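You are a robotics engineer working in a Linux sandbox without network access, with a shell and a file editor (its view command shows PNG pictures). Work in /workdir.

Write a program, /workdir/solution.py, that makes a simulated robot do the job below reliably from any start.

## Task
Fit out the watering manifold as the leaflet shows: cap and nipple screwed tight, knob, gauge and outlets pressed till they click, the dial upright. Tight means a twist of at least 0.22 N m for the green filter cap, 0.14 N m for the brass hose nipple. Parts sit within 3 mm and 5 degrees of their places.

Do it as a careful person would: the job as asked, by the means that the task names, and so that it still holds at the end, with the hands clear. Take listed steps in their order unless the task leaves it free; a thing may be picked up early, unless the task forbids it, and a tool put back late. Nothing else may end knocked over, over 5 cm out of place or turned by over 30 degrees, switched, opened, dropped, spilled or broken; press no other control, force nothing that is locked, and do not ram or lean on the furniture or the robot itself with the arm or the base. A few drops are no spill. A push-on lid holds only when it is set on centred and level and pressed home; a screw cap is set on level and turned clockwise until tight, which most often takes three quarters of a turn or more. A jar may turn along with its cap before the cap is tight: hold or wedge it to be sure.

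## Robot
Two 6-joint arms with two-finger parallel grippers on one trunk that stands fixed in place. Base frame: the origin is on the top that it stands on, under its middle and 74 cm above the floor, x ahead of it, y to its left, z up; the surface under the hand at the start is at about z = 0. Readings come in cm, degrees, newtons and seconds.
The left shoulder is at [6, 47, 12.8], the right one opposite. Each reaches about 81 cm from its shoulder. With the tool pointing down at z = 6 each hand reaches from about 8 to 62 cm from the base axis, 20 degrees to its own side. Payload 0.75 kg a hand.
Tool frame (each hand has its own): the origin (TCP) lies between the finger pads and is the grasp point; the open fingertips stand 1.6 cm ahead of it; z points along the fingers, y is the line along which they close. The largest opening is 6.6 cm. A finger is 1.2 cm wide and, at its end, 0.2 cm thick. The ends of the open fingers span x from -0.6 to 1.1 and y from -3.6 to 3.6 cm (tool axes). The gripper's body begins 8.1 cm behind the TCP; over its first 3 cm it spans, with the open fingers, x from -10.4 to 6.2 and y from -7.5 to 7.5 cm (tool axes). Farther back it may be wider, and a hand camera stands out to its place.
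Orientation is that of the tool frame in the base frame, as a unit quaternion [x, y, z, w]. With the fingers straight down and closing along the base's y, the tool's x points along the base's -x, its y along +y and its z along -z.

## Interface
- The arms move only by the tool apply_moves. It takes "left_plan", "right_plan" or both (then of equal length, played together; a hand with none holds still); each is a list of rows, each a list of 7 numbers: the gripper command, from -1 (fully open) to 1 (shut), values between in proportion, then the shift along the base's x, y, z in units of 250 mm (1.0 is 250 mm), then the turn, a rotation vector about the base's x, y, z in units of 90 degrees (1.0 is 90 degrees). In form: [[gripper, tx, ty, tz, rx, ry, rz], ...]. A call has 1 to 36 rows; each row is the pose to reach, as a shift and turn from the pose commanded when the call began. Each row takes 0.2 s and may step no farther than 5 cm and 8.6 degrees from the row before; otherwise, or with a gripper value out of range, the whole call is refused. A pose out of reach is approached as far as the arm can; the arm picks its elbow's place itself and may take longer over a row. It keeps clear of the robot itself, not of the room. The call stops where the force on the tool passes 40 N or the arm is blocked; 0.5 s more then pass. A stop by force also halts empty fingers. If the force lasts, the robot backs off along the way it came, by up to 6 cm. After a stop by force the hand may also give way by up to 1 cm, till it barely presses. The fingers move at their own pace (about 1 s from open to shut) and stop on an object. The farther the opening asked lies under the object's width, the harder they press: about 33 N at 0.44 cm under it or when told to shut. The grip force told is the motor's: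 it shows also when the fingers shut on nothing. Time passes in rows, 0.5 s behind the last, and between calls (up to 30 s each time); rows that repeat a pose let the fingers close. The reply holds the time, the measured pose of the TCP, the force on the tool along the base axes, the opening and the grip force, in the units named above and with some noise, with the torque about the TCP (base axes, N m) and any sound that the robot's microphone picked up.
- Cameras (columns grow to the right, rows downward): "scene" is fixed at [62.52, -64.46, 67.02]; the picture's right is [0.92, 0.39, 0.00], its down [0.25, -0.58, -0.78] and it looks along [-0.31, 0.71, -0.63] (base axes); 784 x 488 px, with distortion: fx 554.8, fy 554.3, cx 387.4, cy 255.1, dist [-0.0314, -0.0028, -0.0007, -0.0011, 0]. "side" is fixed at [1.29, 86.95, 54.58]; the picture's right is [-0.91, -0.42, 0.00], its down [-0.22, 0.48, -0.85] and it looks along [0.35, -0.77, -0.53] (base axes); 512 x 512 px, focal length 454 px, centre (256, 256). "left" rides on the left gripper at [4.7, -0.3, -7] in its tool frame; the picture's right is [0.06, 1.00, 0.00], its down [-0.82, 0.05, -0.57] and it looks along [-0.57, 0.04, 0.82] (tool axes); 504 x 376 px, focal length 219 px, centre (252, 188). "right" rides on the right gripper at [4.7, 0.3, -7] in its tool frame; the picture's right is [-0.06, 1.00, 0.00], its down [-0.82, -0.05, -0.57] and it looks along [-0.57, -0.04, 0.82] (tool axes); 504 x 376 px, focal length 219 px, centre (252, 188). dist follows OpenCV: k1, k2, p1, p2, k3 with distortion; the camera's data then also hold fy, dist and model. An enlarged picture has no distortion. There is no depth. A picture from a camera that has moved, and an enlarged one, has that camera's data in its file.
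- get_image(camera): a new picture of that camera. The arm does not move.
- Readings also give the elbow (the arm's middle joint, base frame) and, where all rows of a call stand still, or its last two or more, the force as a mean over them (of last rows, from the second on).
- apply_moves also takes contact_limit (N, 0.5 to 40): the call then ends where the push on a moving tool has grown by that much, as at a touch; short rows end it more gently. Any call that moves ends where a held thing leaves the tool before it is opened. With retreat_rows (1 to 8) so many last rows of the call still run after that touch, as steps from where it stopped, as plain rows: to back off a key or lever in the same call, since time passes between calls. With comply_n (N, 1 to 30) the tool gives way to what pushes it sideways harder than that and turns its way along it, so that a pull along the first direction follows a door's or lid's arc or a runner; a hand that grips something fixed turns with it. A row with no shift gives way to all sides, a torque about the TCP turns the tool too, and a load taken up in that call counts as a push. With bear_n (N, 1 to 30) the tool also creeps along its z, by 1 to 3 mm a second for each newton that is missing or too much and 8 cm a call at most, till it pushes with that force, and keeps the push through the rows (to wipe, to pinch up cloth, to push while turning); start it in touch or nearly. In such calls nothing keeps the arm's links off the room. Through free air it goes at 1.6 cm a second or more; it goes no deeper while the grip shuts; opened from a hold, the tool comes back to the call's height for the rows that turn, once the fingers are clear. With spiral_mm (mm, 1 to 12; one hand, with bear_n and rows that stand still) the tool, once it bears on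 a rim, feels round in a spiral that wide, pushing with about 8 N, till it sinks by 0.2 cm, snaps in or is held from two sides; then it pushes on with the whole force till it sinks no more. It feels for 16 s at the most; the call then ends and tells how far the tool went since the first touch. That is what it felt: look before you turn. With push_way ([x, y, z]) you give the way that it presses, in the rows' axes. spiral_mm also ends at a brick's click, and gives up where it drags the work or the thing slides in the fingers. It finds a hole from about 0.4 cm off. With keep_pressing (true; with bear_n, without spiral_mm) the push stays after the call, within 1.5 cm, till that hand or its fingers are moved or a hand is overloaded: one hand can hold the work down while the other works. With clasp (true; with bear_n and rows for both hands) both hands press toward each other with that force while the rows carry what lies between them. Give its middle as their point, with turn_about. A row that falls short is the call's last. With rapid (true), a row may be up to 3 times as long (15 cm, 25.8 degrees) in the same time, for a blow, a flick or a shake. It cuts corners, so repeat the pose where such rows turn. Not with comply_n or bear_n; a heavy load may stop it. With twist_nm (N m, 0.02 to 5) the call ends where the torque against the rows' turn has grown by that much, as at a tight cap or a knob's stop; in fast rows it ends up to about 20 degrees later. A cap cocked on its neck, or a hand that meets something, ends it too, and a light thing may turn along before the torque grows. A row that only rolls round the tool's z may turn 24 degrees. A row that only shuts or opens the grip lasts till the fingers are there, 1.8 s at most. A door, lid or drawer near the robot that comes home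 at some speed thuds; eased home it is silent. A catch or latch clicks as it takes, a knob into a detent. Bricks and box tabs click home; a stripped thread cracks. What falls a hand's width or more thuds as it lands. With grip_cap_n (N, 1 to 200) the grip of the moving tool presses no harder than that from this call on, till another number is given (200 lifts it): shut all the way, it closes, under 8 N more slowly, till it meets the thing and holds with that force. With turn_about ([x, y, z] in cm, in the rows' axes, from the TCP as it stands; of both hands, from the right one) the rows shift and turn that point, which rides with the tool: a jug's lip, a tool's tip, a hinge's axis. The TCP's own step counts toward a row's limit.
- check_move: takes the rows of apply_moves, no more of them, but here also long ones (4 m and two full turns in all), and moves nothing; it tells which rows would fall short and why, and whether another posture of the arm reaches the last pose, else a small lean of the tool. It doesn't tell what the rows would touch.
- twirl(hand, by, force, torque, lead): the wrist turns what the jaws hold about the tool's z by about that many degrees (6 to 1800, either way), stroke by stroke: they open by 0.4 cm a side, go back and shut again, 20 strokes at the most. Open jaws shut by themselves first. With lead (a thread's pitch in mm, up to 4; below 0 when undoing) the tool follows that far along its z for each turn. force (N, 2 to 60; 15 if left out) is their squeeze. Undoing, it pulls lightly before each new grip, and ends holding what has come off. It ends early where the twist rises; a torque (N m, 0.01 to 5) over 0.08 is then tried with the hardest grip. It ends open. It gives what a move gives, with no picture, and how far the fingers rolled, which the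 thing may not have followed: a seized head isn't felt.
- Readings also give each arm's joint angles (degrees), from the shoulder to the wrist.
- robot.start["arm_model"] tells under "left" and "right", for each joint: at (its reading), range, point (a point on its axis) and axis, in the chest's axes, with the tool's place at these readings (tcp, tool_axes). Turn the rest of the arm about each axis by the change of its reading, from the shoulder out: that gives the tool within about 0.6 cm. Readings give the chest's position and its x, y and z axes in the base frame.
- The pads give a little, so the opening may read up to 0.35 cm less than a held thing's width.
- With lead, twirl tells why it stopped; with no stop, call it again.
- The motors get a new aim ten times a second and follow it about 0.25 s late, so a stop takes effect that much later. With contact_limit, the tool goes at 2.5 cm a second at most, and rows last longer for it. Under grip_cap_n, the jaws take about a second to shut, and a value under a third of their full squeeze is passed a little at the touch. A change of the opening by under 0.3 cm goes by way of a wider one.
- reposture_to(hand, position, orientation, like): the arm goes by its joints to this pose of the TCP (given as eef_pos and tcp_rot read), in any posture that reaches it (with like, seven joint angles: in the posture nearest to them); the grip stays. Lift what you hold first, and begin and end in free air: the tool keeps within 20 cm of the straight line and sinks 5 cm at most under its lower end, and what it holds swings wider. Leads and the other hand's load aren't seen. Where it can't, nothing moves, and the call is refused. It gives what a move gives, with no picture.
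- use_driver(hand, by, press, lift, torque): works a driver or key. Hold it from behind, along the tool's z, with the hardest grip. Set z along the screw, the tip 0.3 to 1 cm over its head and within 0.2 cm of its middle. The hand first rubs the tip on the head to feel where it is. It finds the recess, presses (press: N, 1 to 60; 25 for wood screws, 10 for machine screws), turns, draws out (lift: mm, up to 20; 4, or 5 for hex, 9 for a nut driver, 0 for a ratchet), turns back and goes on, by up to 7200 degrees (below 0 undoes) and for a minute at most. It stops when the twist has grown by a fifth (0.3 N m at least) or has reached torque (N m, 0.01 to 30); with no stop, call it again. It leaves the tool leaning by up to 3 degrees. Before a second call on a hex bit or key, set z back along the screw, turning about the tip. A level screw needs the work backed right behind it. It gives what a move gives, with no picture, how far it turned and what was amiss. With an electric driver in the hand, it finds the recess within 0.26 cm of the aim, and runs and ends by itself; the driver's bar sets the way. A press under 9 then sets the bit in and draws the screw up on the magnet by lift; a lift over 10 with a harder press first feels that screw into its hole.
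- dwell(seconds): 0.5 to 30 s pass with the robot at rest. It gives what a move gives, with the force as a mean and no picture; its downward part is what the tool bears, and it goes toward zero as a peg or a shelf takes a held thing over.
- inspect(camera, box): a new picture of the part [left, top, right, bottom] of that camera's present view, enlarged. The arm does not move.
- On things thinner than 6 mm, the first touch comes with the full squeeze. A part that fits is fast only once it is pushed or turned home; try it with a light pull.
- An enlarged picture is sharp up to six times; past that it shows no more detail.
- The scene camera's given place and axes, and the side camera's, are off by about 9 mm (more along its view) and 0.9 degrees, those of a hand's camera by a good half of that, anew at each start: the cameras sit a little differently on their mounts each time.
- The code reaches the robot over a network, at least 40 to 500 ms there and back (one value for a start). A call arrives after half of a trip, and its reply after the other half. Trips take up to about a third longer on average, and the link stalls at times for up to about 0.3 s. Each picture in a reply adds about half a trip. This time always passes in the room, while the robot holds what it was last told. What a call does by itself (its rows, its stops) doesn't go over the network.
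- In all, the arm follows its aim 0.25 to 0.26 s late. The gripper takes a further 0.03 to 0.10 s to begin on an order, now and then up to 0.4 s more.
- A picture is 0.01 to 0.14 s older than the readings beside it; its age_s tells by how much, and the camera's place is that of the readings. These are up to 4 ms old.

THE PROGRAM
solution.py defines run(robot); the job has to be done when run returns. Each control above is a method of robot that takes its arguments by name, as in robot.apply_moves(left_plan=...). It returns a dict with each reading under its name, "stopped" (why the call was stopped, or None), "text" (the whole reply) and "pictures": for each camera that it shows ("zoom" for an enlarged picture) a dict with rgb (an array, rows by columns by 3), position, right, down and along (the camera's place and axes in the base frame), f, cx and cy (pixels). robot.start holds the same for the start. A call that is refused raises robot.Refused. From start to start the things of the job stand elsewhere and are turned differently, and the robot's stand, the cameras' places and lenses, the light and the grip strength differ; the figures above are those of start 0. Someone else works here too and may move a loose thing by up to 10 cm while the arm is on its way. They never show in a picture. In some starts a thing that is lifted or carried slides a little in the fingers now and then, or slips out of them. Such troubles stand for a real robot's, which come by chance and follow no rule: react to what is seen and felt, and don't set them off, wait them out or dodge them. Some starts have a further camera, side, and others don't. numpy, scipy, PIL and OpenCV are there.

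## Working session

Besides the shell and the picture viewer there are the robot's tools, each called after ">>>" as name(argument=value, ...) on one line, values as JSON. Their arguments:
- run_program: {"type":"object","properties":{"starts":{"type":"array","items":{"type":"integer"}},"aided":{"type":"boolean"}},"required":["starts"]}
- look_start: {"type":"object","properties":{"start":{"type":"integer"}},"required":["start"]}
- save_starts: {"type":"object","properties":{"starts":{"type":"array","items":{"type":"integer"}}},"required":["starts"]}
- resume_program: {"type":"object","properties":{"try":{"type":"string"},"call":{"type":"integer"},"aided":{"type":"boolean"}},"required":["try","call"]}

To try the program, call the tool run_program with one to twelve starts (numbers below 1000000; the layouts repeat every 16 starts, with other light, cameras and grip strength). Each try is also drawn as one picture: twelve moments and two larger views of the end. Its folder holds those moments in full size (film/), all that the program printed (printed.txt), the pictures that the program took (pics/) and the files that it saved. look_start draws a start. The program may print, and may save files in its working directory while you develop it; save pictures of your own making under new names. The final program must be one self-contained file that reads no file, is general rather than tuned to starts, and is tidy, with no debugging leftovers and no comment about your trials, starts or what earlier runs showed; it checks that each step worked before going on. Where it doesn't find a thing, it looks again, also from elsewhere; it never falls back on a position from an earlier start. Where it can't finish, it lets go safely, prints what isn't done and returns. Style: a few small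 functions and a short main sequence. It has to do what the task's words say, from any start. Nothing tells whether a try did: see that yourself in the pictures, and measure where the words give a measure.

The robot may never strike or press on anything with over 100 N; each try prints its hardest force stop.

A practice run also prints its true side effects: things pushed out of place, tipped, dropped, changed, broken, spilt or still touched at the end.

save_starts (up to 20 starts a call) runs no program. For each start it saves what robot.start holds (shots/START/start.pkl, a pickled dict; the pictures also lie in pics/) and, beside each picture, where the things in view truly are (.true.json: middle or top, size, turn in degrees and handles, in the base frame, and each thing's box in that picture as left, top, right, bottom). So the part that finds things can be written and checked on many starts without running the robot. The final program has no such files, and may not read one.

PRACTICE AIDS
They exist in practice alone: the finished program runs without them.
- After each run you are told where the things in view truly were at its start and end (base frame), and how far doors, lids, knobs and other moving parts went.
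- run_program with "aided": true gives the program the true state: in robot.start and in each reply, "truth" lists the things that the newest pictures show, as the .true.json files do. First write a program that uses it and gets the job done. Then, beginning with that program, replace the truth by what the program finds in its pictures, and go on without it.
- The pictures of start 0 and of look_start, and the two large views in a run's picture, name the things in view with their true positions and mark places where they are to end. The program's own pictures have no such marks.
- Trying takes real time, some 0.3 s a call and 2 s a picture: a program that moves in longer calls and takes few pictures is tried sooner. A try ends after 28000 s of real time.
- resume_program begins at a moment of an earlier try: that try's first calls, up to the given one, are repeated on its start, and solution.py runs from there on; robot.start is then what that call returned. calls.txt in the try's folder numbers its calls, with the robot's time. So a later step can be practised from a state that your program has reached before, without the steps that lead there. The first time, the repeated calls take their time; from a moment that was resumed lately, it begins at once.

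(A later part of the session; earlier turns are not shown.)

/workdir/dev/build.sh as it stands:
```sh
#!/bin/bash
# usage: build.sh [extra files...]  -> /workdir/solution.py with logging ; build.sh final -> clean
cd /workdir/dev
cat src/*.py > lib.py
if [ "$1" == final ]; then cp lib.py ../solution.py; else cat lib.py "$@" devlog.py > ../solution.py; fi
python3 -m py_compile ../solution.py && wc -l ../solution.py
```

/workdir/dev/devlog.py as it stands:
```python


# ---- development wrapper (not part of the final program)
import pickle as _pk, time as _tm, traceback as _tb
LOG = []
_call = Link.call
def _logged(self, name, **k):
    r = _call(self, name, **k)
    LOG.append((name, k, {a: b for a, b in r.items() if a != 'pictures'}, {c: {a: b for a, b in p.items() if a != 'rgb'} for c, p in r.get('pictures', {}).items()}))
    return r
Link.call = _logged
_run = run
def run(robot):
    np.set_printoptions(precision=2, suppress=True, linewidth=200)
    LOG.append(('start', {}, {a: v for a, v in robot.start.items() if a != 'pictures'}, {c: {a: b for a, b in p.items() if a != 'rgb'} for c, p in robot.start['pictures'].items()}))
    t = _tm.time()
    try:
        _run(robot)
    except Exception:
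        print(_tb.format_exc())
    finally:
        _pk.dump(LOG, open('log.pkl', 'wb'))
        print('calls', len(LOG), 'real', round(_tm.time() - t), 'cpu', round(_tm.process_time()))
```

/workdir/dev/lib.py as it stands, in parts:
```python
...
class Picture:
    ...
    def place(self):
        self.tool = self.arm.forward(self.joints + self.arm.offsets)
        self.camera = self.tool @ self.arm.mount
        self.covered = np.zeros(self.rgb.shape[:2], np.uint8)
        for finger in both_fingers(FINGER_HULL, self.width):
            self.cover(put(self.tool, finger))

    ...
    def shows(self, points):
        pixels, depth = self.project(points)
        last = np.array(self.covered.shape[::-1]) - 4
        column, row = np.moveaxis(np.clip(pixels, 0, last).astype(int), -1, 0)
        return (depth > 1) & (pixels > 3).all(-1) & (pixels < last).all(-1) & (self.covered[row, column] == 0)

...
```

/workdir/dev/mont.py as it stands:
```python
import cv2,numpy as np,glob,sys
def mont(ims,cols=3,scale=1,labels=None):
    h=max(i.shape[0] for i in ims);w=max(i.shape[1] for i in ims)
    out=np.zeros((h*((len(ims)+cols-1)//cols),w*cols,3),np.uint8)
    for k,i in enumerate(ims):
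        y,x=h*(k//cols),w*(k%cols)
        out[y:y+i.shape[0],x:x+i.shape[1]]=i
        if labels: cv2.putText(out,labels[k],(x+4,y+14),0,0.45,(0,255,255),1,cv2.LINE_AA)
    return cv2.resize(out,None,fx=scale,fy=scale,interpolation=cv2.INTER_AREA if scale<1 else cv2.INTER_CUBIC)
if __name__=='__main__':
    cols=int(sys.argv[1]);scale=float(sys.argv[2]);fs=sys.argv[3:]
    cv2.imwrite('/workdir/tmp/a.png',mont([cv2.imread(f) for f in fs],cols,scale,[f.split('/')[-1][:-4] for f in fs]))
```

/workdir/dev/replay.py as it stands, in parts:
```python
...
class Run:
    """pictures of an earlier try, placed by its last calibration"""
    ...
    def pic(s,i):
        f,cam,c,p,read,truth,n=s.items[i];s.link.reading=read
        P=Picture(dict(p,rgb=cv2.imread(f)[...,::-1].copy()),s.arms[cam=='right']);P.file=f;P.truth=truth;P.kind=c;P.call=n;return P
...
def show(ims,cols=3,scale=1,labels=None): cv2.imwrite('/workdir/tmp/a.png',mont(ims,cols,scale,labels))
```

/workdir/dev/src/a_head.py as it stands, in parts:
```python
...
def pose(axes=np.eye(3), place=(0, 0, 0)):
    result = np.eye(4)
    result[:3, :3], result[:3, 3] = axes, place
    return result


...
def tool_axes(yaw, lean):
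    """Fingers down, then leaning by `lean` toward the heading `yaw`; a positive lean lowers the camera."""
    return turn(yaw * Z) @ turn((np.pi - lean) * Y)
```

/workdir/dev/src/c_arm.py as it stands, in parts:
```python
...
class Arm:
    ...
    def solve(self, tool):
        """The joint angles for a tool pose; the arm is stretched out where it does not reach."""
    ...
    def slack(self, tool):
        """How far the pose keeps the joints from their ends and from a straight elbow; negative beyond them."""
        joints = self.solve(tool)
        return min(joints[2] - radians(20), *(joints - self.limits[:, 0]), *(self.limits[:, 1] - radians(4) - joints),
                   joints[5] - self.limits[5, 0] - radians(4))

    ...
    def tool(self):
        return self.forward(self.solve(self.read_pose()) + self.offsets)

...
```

```bash
cd /workdir; dev/build.sh final; cd dev; cat > u11.py <<'E'
from replay import *
import sys
R=Run(sys.argv[1]); idx=[i for i,t in enumerate(R.items) if t[2]!='zoom']
ps=[R.pic(i) for i in idx]; ps=[p for p in ps if p.tool[2,3]>25]
print([(p.arm.name[0],p.tool[:2,3].round().tolist()) for p in ps])
show([p.rgb[...,::-1] for p in ps[:16]],4,.8)
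E
python3 u11.py 008_start15
```

```text
765 ../solution.py
[('l', [38.0, 6.0]), ('l', [15.0, 22.0]), ('l', [28.0, 22.0]), ('l', [42.0, 22.0]), ('l', [47.0, 22.0]), ('l', [47.0, 46.0]), ('l', [41.0, 46.0]), ('l', [28.0, 46.0]), ('r', [38.0, -5.0]), ('r', [14.0, -22.0]), ('r', [27.0, -22.0]), ('r', [42.0, -22.0]), ('r', [47.0, -22.0]), ('r', [47.0, -46.0]), ('r', [42.0, -46.0]), ('r', [28.0, -46.0])]
```

View /workdir/tmp/a.png

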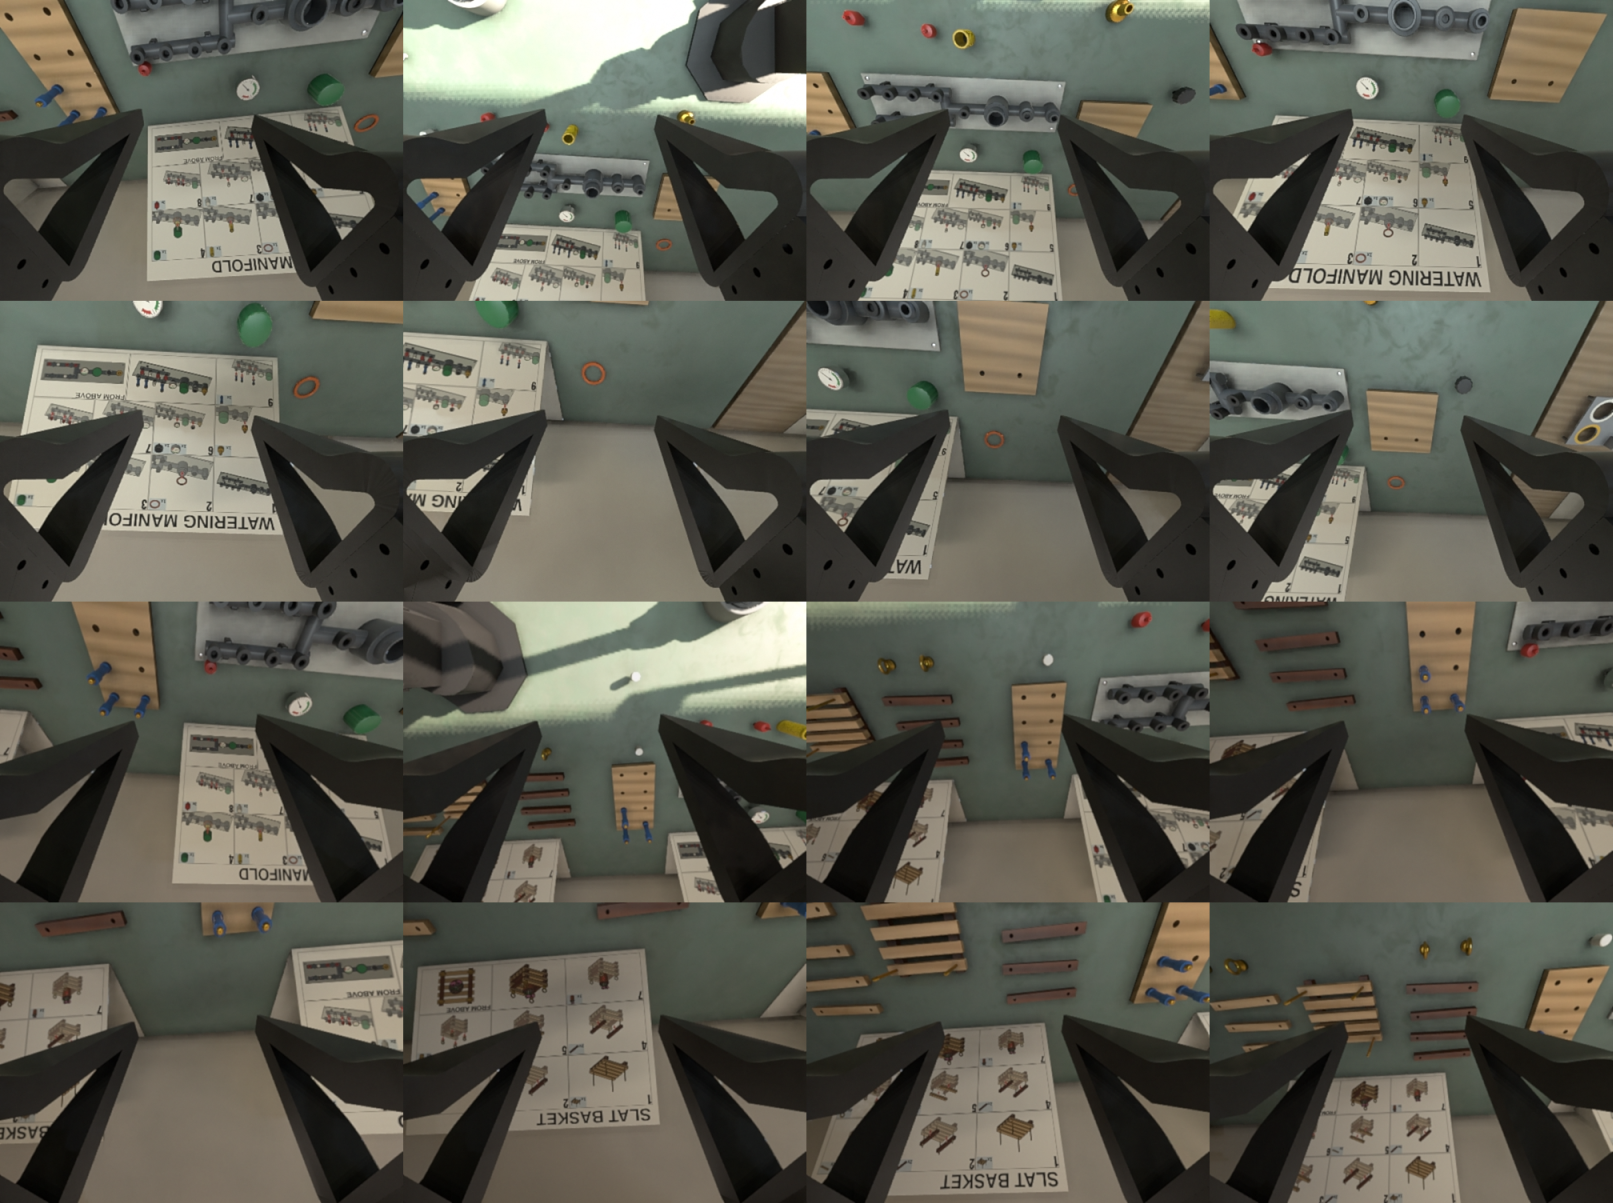

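```bash
cd /workdir/dev; cat > u12.py <<'E'
from replay import *
R=Run('011_start6'); p=R.pic(2)
import copy
gx,gy=np.meshgrid(np.arange(0,76,1.),np.arange(-65,66,1.),indexing='ij'); G=np.dstack([gx,gy,0*gx])
def cov(poses):
    n=np.zeros(gx.shape)
    for arm in R.arms:
        arm.offsets=np.zeros(6); arm.mount=arm.design_mount
        for x,y,z,yaw,lean in poses:
            T=pose(tool_axes(radians(yaw*arm.side),radians(lean)),(x,y*arm.side,z)); p.arm=arm; p.width=6.6; p.joints=arm.solve(T); p.place()
            if arm.side>0: print((x,y),round(np.degrees(arm.slack(T))),np.degrees(p.joints).round())
            n+=p.shows(G)&(norm(G-p.camera[:3,3],axis=2)<58)
    return n
A=cov([(16,12,28,0,-8),(31,10,28,-90,5),(34,21,28,-90,0),(34,33,28,-90,0),(34,45,28,-90,0),(32,57,28,-90,0),(47,30,28,0,0),(20,32,28,-40,-15)])
for r in A[::-4,::-3].astype(int): print(''.join(str(min(v,9)) if v else '.' for v in r))
E
python3 u12.py
```

```text
(16, 12) 19 [-70.  15.  65.  -8. 103. -72.]
(31, 10) 20 [-55.  28.  46.  -3. 102.  35.]
(34, 21) 21 [-43.  17.  62.  -0. 101.  47.]
(34, 33) 23 [-27.   3.  78.  -0.  99.  63.]
(34, 45) 23 [-4. -3. 84. -0. 99. 86.]
(32, 57) 23 [ 21.  -3.  84.  -0.  99. 111.]
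(47, 30) 15 [-23.  31.  42.   0. 107. -23.]
(20, 32) 9 [-46.  -8.  90.  -2. 113.  -6.]
.....1211222222222111...112122212221122.....
....112322232223221212222112322232223221....
..1112232333233321132222311233323332332111..
.1112223333343331133222223212333233332221111
22222222333344432323444433233444333322232222
22223332333346645776788757764665333323332222
23323332334567876798999988776776533323332332
23333332345678888999999998998888664422333332
13334333445688889999999999989888664433343333
22333433344567788889999998888777544433443332
12222332234467788889999998888777544323332222
12222333244457788889999998888777544433332222
12223333344457888889988998888887544433443222
.2223444455557889999977799989886555544443221
.112344335545687778777777776777544543343211.
.111144334444675466536653666576544433441111.
.111123334433554434344443444455334433421111.
.111122324443444445544444554444334432321111.
.111122223432333223333333332333244323221111.
```

>>> save_starts(starts=[16,17,18,19,20,21,22,23,24,25,26,27,28,29,30,31,32,33,34,35])

```text
shots/16: start.pkl, pics/000_scene.true.json, pics/000_right.true.json, pics/000_left.true.json, pics/000_side.true.json
shots/17: start.pkl, pics/000_scene.true.json, pics/000_right.true.json, pics/000_left.true.json, pics/000_side.true.json
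shots/18: start.pkl, pics/000_scene.true.json, pics/000_right.true.json, pics/000_left.true.json, pics/000_side.true.json
shots/19: start.pkl, pics/000_scene.true.json, pics/000_right.true.json, pics/000_left.true.json, pics/000_side.true.json
shots/20: start.pkl, pics/000_scene.true.json, pics/000_right.true.json, pics/000_left.true.json, pics/000_side.true.json
shots/21: start.pkl, pics/000_scene.true.json, pics/000_right.true.json, pics/000_left.true.json, pics/000_side.true.json
shots/22: start.pkl, pics/000_scene.true.json, pics/000_right.true.json, pics/000_left.true.json, pics/000_side.true.json
shots/23: start.pkl, pics/000_scene.true.json, pics/000_right.true.json, pics/000_left.true.json, pics/000_side.true.json
shots/24: start.pkl, pics/000_scene.true.json, pics/000_right.true.json, pics/000_left.true.json, pics/000_side.true.json
shots/25: start.pkl, pics/000_scene.true.json, pics/000_right.true.json, pics/000_left.true.json, pics/000_side.true.json
shots/26: start.pkl, pics/000_scene.true.json, pics/000_right.true.json, pics/000_left.true.json, pics/000_side.true.json
shots/27: start.pkl, pics/000_scene.true.json, pics/000_right.true.json, pics/000_left.true.json, pics/000_side.true.json
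shots/28: start.pkl, pics/000_scene.true.json, pics/000_right.true.json, pics/000_left.true.json, pics/000_side.true.json
shots/29: start.pkl, pics/000_scene.true.json, pics/000_right.true.json, pics/000_left.true.json, pics/000_side.true.json
shots/30: start.pkl, pics/000_scene.true.json, pics/000_right.true.json, pics/000_left.true.json, pics/000_side.true.json
shots/31: start.pkl, pics/000_scene.true.json, pics/000_right.true.json, pics/000_left.true.json, pics/000_side.true.json
shots/32: start.pkl, pics/000_scene.true.json, pics/000_right.true.json, pics/000_left.true.json, pics/000_side.true.json
shots/33: start.pkl, pics/000_scene.true.json, pics/000_right.true.json, pics/000_left.true.json, pics/000_side.true.json
shots/34: start.pkl, pics/000_scene.true.json, pics/000_right.true.json, pics/000_left.true.json, pics/000_side.true.json
shots/35: start.pkl, pics/000_scene.true.json, pics/000_right.true.json, pics/000_left.true.json, pics/000_side.true.json
```

>>> save_starts(starts=[36,37,38,39,40,41,42,43,44,45,46,47,48,49,50,51,52,53,54,55])

```text
shots/36: start.pkl, pics/000_scene.true.json, pics/000_right.true.json, pics/000_left.true.json, pics/000_side.true.json
shots/37: start.pkl, pics/000_scene.true.json, pics/000_right.true.json, pics/000_left.true.json, pics/000_side.true.json
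shots/38: start.pkl, pics/000_scene.true.json, pics/000_right.true.json, pics/000_left.true.json, pics/000_side.true.json
shots/39: start.pkl, pics/000_scene.true.json, pics/000_right.true.json, pics/000_left.true.json, pics/000_side.true.json
shots/40: start.pkl, pics/000_scene.true.json, pics/000_right.true.json, pics/000_left.true.json, pics/000_side.true.json
shots/41: start.pkl, pics/000_scene.true.json, pics/000_right.true.json, pics/000_left.true.json, pics/000_side.true.json
shots/42: start.pkl, pics/000_scene.true.json, pics/000_right.true.json, pics/000_left.true.json, pics/000_side.true.json
shots/43: start.pkl, pics/000_scene.true.json, pics/000_right.true.json, pics/000_left.true.json, pics/000_side.true.json
shots/44: start.pkl, pics/000_scene.true.json, pics/000_right.true.json, pics/000_left.true.json, pics/000_side.true.json
shots/45: start.pkl, pics/000_scene.true.json, pics/000_right.true.json, pics/000_left.true.json, pics/000_side.true.json
shots/46: start.pkl, pics/000_scene.true.json, pics/000_right.true.json, pics/000_left.true.json, pics/000_side.true.json
shots/47: start.pkl, pics/000_scene.true.json, pics/000_right.true.json, pics/000_left.true.json, pics/000_side.true.json
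shots/48: start.pkl, pics/000_scene.true.json, pics/000_right.true.json, pics/000_left.true.json, pics/000_side.true.json
shots/49: start.pkl, pics/000_scene.true.json, pics/000_right.true.json, pics/000_left.true.json, pics/000_side.true.json
shots/50: start.pkl, pics/000_scene.true.json, pics/000_right.true.json, pics/000_left.true.json, pics/000_side.true.json
shots/51: start.pkl, pics/000_scene.true.json, pics/000_right.true.json, pics/000_left.true.json, pics/000_side.true.json
shots/52: start.pkl, pics/000_scene.true.json, pics/000_right.true.json, pics/000_left.true.json, pics/000_side.true.json
shots/53: start.pkl, pics/000_scene.true.json, pics/000_right.true.json, pics/000_left.true.json, pics/000_side.true.json
shots/54: start.pkl, pics/000_scene.true.json, pics/000_right.true.json, pics/000_left.true.json, pics/000_side.true.json
shots/55: start.pkl, pics/000_scene.true.json, pics/000_right.true.json, pics/000_left.true.json, pics/000_side.true.json
```

```bash
cd /workdir; ls; ls dev dev/src runs; wc -l dev/src/*; cat dev/build.sh
```

```text
__pycache__
dev
pics
runs
shots
solution.py
start0
tmp
dev:
__pycache__
ba.py
base0.py
build.sh
devlog.py
e1.py
e2.py
e3.py
fing.py
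kin0.py
lib.py
man.py
mont.py
parts0.py
replay.py
src
t1.py
t2.py
t3.py
t4.py
t5.py
t6.py
t7.py
t8.py
t9.py
u1.py
u10.py
u11.py
u12.py
u2.py
u3.py
u4.py
u5.py
u6.py
u7.py
u8.py
u9.py
vis0.py
x1.py
x2.py
x3.py
x4.py

dev/src:
a_head.py
b_vision.py
c_arm.py
d_calib.py
f_room.py
g_plan.py

runs:
002_start0
003_start0
004_start0
005_start0
005_start1
005_start2
006_start0
006_start10
006_start13
006_start2
007_start0
007_start13
007_start2
008_start0
008_start1
008_start10
008_start15
008_start3
008_start5
009_start3
009_start4
010_start3
010_start4
011_start12
011_start3
011_start6
011_start7
011_start8
011_start9
   97 dev/src/a_head.py
  228 dev/src/b_vision.py
  165 dev/src/c_arm.py
   67 dev/src/d_calib.py
  106 dev/src/f_room.py
  102 dev/src/g_plan.py
  765 total
#!/bin/bash
# usage: build.sh [extra files...]  -> /workdir/solution.py with logging ; build.sh final -> clean
cd /workdir/dev
cat src/*.py > lib.py
if [ "$1" == final ]; then cp lib.py ../solution.py; else cat lib.py "$@" devlog.py > ../solution.py; fi
python3 -m py_compile ../solution.py && wc -l ../solution.py
```

```bash
cd /workdir; cat dev/src/a_head.py dev/src/b_vision.py
```

```text
"""Fit out the watering manifold, guided by the two hand cameras.

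The manifold serves as a calibration target for both arms. Each part is then found by colour, measured by
fitting its outline, gripped, measured again in the fingers, brought over its socket and seated.
Lengths are in cm, angles in radians, poses are 4 x 4 matrices in the base frame.
"""
from itertools import product

import cv2
import numpy as np
from numpy import radians
from numpy.linalg import inv, norm
from scipy.optimize import least_squares
from scipy.spatial.transform import Rotation

# ---------------------------------------------------------------- what the things look like

# Half sections (radius, height) of the parts, from the foot up.
PROFILES = {
    'ring': [(1.84, .08), (1.9, 0), (2.36, 0), (2.42, .08), (2.42, .38), (2.36, .48), (1.9, .48), (1.84, .38), (1.84, .08)],
    'screen': [(.98, 0), (1.22, 0), (1.22, 5.8), (.98, 5.8), (.98, 0)],
    'cap': [(0, 3.6), (1.8, 3.6), (1.8, 0), (2.32, 0), (2.32, 3.71), (2.21, 4), (0, 4)],
    'nipple': [(0, 1.6), (1.05, 1.6), (1.05, 0), (1.43, 0), (1.43, 1.72), (1.21, 1.94), (.63, 1.94), (.62, 3.53),
               (.58, 4.2), (.45, 4.2), (.45, 2.5)],
    'knob': [(0, 0), (.38, 0), (.38, 1.2), (.92, 1.2), (.92, 1.73), (1.51, 1.73), (1.51, 3.03), (1.3, 3.3), (0, 3.3)],
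    'gauge': [(0, 0), (.38, 0), (.38, 1.2), (.6, 1.2), (.6, 2.18), (2, 2.18), (2, 3.77), (1.91, 3.9), (1.81, 3.9), (0, 3.9)],
    'plug': [(0, 0), (.38, 0), (.38, 1.24), (.8, 1.24), (.8, 3), (0, 3)],
    'dripper': [(0, 0), (.38, 0), (.38, 1.18), (.95, 1.18), (.95, 2.75), (.81, 3.01), (.24, 3.06), (.24, 3.52),
                (.31, 3.52), (.2, 4.1), (0, 4.1)],
    'mister': [(0, 0), (.38, 0), (.38, 1.2), (.8, 1.2), (.8, 1.92), (.62, 2.01), (.62, 4.93), (.8, 4.97), (.8, 6.35),
               (.43, 6.47), (.43, 6.83), (.31, 7.1), (0, 7.1)],
}

# The manifold's frame: origin on the table under the plate's middle, y toward the nipple.
PLATE_X, PLATE_Y, PLATE_TOP = 5.45, 19.4, .8
PIPE_Z, SOCKET_TOP = 2.62, 5.4
NIPPLE_Y, KNOB_Y, FILTER_Y, GAUGE_Y = 17.15, 12.15, 6.36, .36
OUTLET_X, OUTLET_YS = 3.0, (-4.24, -8.44, -12.64, -16.84)
MOUTH = [(1, SOCKET_TOP), (.54, SOCKET_TOP), (.405, SOCKET_TOP - .11), (.405, SOCKET_TOP - 1.2)]
FILTER = [(2.39, PLATE_TOP), (2.39, 5.05), (1.61, 5.05), (1.61, 6.93), (1.29, 6.93), (1.29, 4), (0, 4)]
INLET = [(1.46, PLATE_TOP), (1.46, 4.6), (.85, 4.6), (.85, 5.8), (.58, 5.8), (.58, 4), (0, 4)]
VALVE = [(1.46, PLATE_TOP), (1.46, 4.59), (1, 4.59)] + MOUTH
RISER = [(.7, PIPE_Z), (1, 4.7)] + MOUTH
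RISERS = [(x, y) for x in (-OUTLET_X, OUTLET_X) for y in OUTLET_YS] + [(0, GAUGE_Y)]
UPRIGHTS = [(FILTER, (0, FILTER_Y)), (INLET, (0, NIPPLE_Y)), (VALVE, (0, KNOB_Y))] + [(RISER, at) for at in RISERS]
PIPES = [((x, -18), (x, -2.44), .97) for x in (-OUTLET_X, OUTLET_X)] + [
    ((0, -3.65), (0, NIPPLE_Y), 1.06), ((-OUTLET_X, -3.65), (OUTLET_X, -3.65), 1)]

X, Y, Z = np.eye(3)


class Trouble(Exception):
    """A step did not work out; the message says which."""


# ---------------------------------------------------------------- geometry

def unit(v):
    return v / np.maximum(norm(v, axis=-1, keepdims=True), 1e-12)


def turn(vector):
    return cv2.Rodrigues(np.array(vector, float))[0]


def turn_vector(matrix):
    return cv2.Rodrigues(np.ascontiguousarray(matrix))[0].ravel()


def pose(axes=np.eye(3), place=(0, 0, 0)):
    result = np.eye(4)
    result[:3, :3], result[:3, 3] = axes, place
    return result


def put(frame, points):
    return np.asarray(points, float) @ frame[:3, :3].T + frame[:3, 3]


def shifted(frame, shift):
    return pose(frame[:3, :3], frame[:3, 3] + shift)


def nudged(frame, step):
    """The frame turned about its origin by step[:3] and shifted by step[3:]."""
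    return pose(turn(step[:3]) @ frame[:3, :3], frame[:3, 3] + step[3:])


def step_between(start, end):
    return np.r_[turn_vector(end[:3, :3] @ start[:3, :3].T), end[:3, 3] - start[:3, 3]]


def tool_axes(yaw, lean):
    """Fingers down, then leaning by `lean` toward the heading `yaw`; a positive lean lowers the camera."""
    return turn(yaw * Z) @ turn((np.pi - lean) * Y)


# ---------------------------------------------------------------- fitting outlines to pictures

class Shape:
    """A thing made of turned solids (profile, origin, axis) and straight edges (start, end)."""

    def __init__(self, solids, lines=(), spacing=.15):
        bands, creases, flanks = [], [], []
        for profile, origin, axis in solids:
            profile = np.array(profile, float)
            u = unit(np.cross(axis, [.3, .5, .1]))
            v = np.cross(axis, u)
            runs = np.diff(profile, axis=0)
            normals = unit(runs[:, ::-1] * [1, -1])
            for i, run in enumerate(runs):
                count = int(np.ceil(norm(run) / spacing)) * (normals[i, 0] > .2)
                flanks += [(len(bands), (k + .5) / count, side) for k in range(count) for side in (1, -1)]
                bands.append([*origin, *axis, *u, *v, *profile[i], *profile[i + 1], *normals[i]])
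            for i in np.nonzero(profile[:, 0])[0]:
                (radius, height), normal = profile[i], unit(normals[max(i - 1, 0):i + 1].sum(0))
                angles = np.linspace(0, 2 * np.pi, max(12, int(2 * np.pi * radius / spacing)), endpoint=False)
                out = np.outer(np.cos(angles), u) + np.outer(np.sin(angles), v)
                creases.append(np.c_[origin + height * axis + radius * out, np.cross(axis, out),
                                     normal[0] * out + normal[1] * axis])
        for start, end in np.array(lines, float):
            points = np.linspace(start, end, int(norm(end - start) / spacing / 2) + 4)[1:-1]
            creases.append(np.c_[points, np.tile(np.r_[unit(end - start), Z], (len(points), 1))])
        self.bands = np.reshape(bands, (-1, 18))
        self.flanks = np.reshape(flanks, (-1, 3))
        self.creases = np.vstack(creases)
        self.spacing, self.size = spacing, norm(self.creases[:, :3].std(0))

    def hides(self, eye, points):
        """Whether the shape lies between the eye and each point."""
        rays, axes, start = points - eye, self.bands[:, 3:6], eye - self.bands[:, :3]
        r0, z0, r1, z1, nr, nz = self.bands[:, 12:].T
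        sz, dz = (start * axes).sum(1), rays @ axes.T
        ss, sd, dd = (start ** 2).sum(1) - sz ** 2, rays @ start.T - dz * sz, (rays ** 2).sum(1)[:, None] - dz ** 2
        k, m = nr * r0 + nz * (z0 - sz), -nz * dz
        a, b, c = nr ** 2 * dd - m * m, nr ** 2 * sd - k * m, nr ** 2 * ss - k * k
        hidden = np.zeros(len(points), bool)
        with np.errstate(all='ignore'):
            root = np.sqrt(np.where(abs(nr) < 1e-3, 0, b * b - a * c))
            for t in ((root - b) / a, (-root - b) / a):
                r, z = np.sqrt(ss + 2 * t * sd + t * t * dd) - r0, sz + t * dz - z0
                along = (r * (r1 - r0) + z * (z1 - z0)) / ((r1 - r0) ** 2 + (z1 - z0) ** 2)
                hidden |= ((t > 0) & (t < 1) & (along >= 0) & (along <= 1) & (abs(nr * r + nz * z) < 5e-3)).any(1)
        return hidden

    def outline(self, eye):
        """Rows of point, tangent and surface normal along all creases and all silhouettes seen from the eye."""
        band = self.bands[self.flanks[:, 0].astype(int)]
        origin, axis, u, v = np.split(band[:, :12], 4, axis=1)
        r0, z0, r1, z1, nr, nz = np.split(band[:, 12:], 6, axis=1)
        x, y, z = (((eye - origin) * e).sum(1, keepdims=True) for e in (u, v, axis))
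        cosine = (nr * r0 + nz * (z0 - z)) / (nr * np.hypot(x, y) + 1e-9)
        angle = np.arctan2(y, x) + self.flanks[:, 2:] * np.arccos(np.clip(cosine, -1, 1))
        out = np.cos(angle) * u + np.sin(angle) * v
        run = (z1 - z0) * axis + (r1 - r0) * out
        rows = np.c_[origin + z0 * axis + r0 * out + self.flanks[:, 1:2] * run, unit(run), nr * out + nz * axis]
        return np.vstack([self.creases, rows[abs(cosine[:, 0]) < 1]])

    def edges(self, picture, frame):
        """The outline points that the picture can show (in the shape's frame) and their normals in the picture."""
        eye = put(inv(frame), picture.camera[:3, 3])
        rows = self.outline(eye)
        rows = rows[picture.shows(put(frame, rows[:, :3]))]
        rows = rows[~self.hides(eye, rows[:, :3] + .015 * rows[:, 6:])]
        here, next_to = (picture.project(put(frame, rows[:, :3] + k * rows[:, 3:6]))[0] for k in (0, .01))
        return rows[:, :3], unit(next_to - here)[:, ::-1] * [1, -1]


def manifold_shape():
    solids = [(profile, np.r_[at, 0], Z) for profile, at in UPRIGHTS]
    for start, end, radius in PIPES:
        run = np.r_[np.subtract(end, start), 0]
        solids.append(([(0, 0), (radius, 0), (radius, norm(run)), (0, norm(run))], np.r_[start, PIPE_Z], unit(run)))
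    corners = [(x * PLATE_X, y * PLATE_Y, PLATE_TOP) for x, y in ((-1, -1), (1, -1), (1, 1), (-1, 1))]
    return Shape(solids, [(corners[i - 1], corners[i]) for i in range(4)], .25)


MANIFOLD = manifold_shape()
SHAPES = {kind: Shape([(profile, np.zeros(3), Z)], spacing=.12) for kind, profile in PROFILES.items()}


def sample(image, pixels):
    return cv2.remap(image, pixels.astype(np.float32), None, cv2.INTER_LINEAR, borderMode=cv2.BORDER_REPLICATE)


class Picture:
    """A hand camera's picture, placed by the arm's calibration."""

    def __init__(self, data, arm):
        self.rgb, self.focal, self.centre = data['rgb'], data['f'], np.array([data['cx'], data['cy']])
        self.tone = cv2.GaussianBlur(np.log(self.rgb.astype(np.float32) + 20), (0, 0), .7)
        self.arm, self.width = arm, arm.width
        self.joints = arm.solve(camera_pose(data) @ inv(arm.design_mount))
        self.place()

    def place(self):
        self.tool = self.arm.forward(self.joints + self.arm.offsets)
        self.camera = self.tool @ self.arm.mount
        self.covered = np.zeros(self.rgb.shape[:2], np.uint8)
        for finger in both_fingers(FINGER_HULL, self.width):
            self.cover(put(self.tool, finger))

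    def cover(self, points):
        cv2.fillConvexPoly(self.covered, cv2.convexHull(np.int32(self.project(points)[0])), 1)

    def project(self, points):
        local = (points - self.camera[:3, 3]) @ self.camera[:3, :3]
        depth = np.maximum(local[..., 2], .5)
        return local[..., :2] / depth[..., None] * self.focal + self.centre, depth

    def rays(self, pixels):
        flat = (np.asarray(pixels, float) - self.centre) / self.focal
        return unit(flat @ self.camera[:3, :2].T + self.camera[:3, 2])

    def shows(self, points):
        pixels, depth = self.project(points)
        last = np.array(self.covered.shape[::-1]) - 4
        column, row = np.moveaxis(np.clip(pixels, 0, last).astype(int), -1, 0)
        return (depth > 1) & (pixels > 3).all(-1) & (pixels < last).all(-1) & (self.covered[row, column] == 0)

    def nearest_edges(self, pixels, normals, reach):
        """For each pixel the offset along its normal to the likeliest edge, and that edge's strength (0 to 1)."""
        steps = np.arange(-np.ceil(reach) - 2, np.ceil(reach) + 2.1)
        line = pixels[:, None] + steps[:, None] * normals[:, None]
        tone = sum(sample(self.tone, line + k * normals[:, None, ::-1] * [1, -1]) for k in (-1.5, 0, 1.5)) / 3
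        slope = norm(tone[:, 2:] - tone[:, :-2], axis=2) / 2
        before, here, after = slope[:, :-2], slope[:, 1:-1], slope[:, 2:]
        peak = (here > before) & (here >= after) & (here > .02)
        offset = steps[2:-2] + peak * (before - after) / np.minimum(2 * (before - 2 * here + after), -1e-9)
        strength = peak * np.minimum(here / .15, 1)
        best = np.arange(len(pixels)), (strength * np.exp(-(offset / reach) ** 2)).argmax(1)
        return offset[best], strength[best]

    def edge_maps(self, blur):
        """How much of an edge there is at each pixel, for eight directions of its normal."""
        tone = cv2.GaussianBlur(self.tone, (0, 0), blur)
        dx, dy = cv2.Sobel(tone, -1, 1, 0) * blur / 8, cv2.Sobel(tone, -1, 0, 1) * blur / 8
        slopes = np.array([norm(dx * np.cos(a) + dy * np.sin(a), axis=2) for a in np.arange(8) * np.pi / 8])
        return np.clip(slopes - np.roll(slopes, 4, axis=0), 0, .07) * (self.covered == 0)


def camera_pose(data):
    u, _, vt = np.linalg.svd(np.array([data['right'], data['down'], data['along']]).T)
    return pose(u @ vt, data['position'])


def search(shape, frame, picture, spans, count):
    """Frames within +-spans (turns, shifts) of a frame at which the outline lies well on edges, best first."""
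    points, normals = shape.edges(picture, frame)
    if len(points) < 20:
        return [frame]
    keep = slice(None, None, max(1, len(points) // 200))
    points = put(frame, points[keep])
    pivot, depth = points.mean(0), np.median(picture.project(points)[1])
    bins = np.round(np.arctan2(normals[keep, 1], normals[keep, 0]) / np.pi * 8).astype(int) % 8
    lens = picture.camera[:3, :3].T * [[picture.focal], [picture.focal], [1]]
    random, spans = np.random.default_rng(count), np.array(spans, float)
    steps, grain = random.uniform(-1, 1, (count, 6)) * spans, shape.spacing * 3
    for shrink in (1, .7, .5, .35, .25, .18):
        maps = picture.edge_maps(max(1., .6 * shrink * grain * picture.focal / depth))
        turns, scores = Rotation.from_rotvec(steps[:, :3]).as_matrix(), []
        views = lens @ np.dstack([turns, (pivot + steps[:, 3:] - picture.camera[:3, 3])[..., None]])
        for some in np.array_split(np.float32(views), len(views) // 500 + 1):
            x, y, z = np.moveaxis(some @ np.float32(np.c_[points - pivot, np.ones(len(points))].T), 1, 0)
            column, row = (np.clip(v / z + np.float32(c + .5), 0, last - 1).astype(np.int32)
                           for v, c, last in zip((x, y), picture.centre, maps.shape[:0:-1]))
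            scores.append(maps[bins, row, column].mean(1))
        order = np.argsort(-np.concatenate(scores))[:int(60 * shrink)]
        best, jitter = steps[order], np.minimum(spans, np.repeat([grain / shape.size, grain], 3)) * shrink * .6
        steps = np.vstack([best, np.repeat(best, int(30 / shrink), 0)])
        steps[len(best):] += random.normal(size=(len(steps) - len(best), 6)) * jitter
    return [pose(turn(step[:3]), pivot + step[3:]) @ shifted(frame, -pivot) for step in best]


def fit(shape, frame, pictures, reaches, doubt, axes=np.eye(3)):
    """Pull the shape's outline onto the pictures' edges, searching ever nearer (`reaches`, cm).

    `doubt` holds how far the given frame may be off about and along `axes`. Returns the frame, the share
    of the outline that lies on edges, and the information matrix of the fit.
    """
    root = np.kron(np.eye(2), axes) / doubt
    first, stiffness = frame, root @ root.T
    share, information = 0., np.zeros((6, 6))
    for reach in reaches:
        matches = []
        for picture in pictures:
            points, normals = shape.edges(picture, frame)
            if len(points) > 10:
                pixels, depth = picture.project(put(frame, points))
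                scale = picture.focal / np.median(depth)
                near = np.clip(reach * scale, 1.5, 25)
                offset, strength = picture.nearest_edges(pixels, normals, near)
                matches.append((picture, points, normals, pixels + offset[:, None] * normals, strength, near / 3, scale))
        if not matches:
            return first, 0., information
        for _ in range(3):
            information, pull, on_edge = np.zeros((6, 6)), np.zeros(6), []
            for picture, points, normals, goals, strength, spread, scale in matches:
                world = put(frame, points)
                pixels, depth = picture.project(world)
                miss = ((goals - pixels) * normals).sum(1)
                slope = np.c_[normals * picture.focal, -(normals * (pixels - picture.centre)).sum(1)] / depth[:, None]
                slope = slope @ picture.camera[:3, :3].T
                slope = np.c_[np.cross(world - frame[:3, 3], slope), slope]
                weight = strength / (spread + miss ** 2 / spread) ** 2 / 10
                information += slope.T @ (slope * weight[:, None])
                pull += slope.T @ (weight * miss)
                on_edge.append((abs(miss) < max(.8, .04 * scale)) & (strength > 0))
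            frame = nudged(frame, np.linalg.solve(information + stiffness, pull + stiffness @ step_between(frame, first)))
            share = np.concatenate(on_edge).mean()
    return frame, share, information


def locate(shape, frame, picture, spans, count=3000):
    """Search for a shape within +-spans of a frame and fit it; returns what `fit` returns."""
    reaches, doubt = np.array([2.5, 2, 1.4, .8, .4]) * shape.spacing, np.maximum(spans, 1e-3)
    starts, spots = [], []
    for start in search(shape, frame, picture, spans, count):
        spot = picture.project(put(start, shape.creases[::20, :3]))[0]
        if all(abs(spot - other).max() > 4 for other in spots):
            starts.append(start)
            spots.append(spot)
    return max((fit(shape, start, [picture], reaches, doubt) for start in starts[:3]), key=lambda found: found[1])
```

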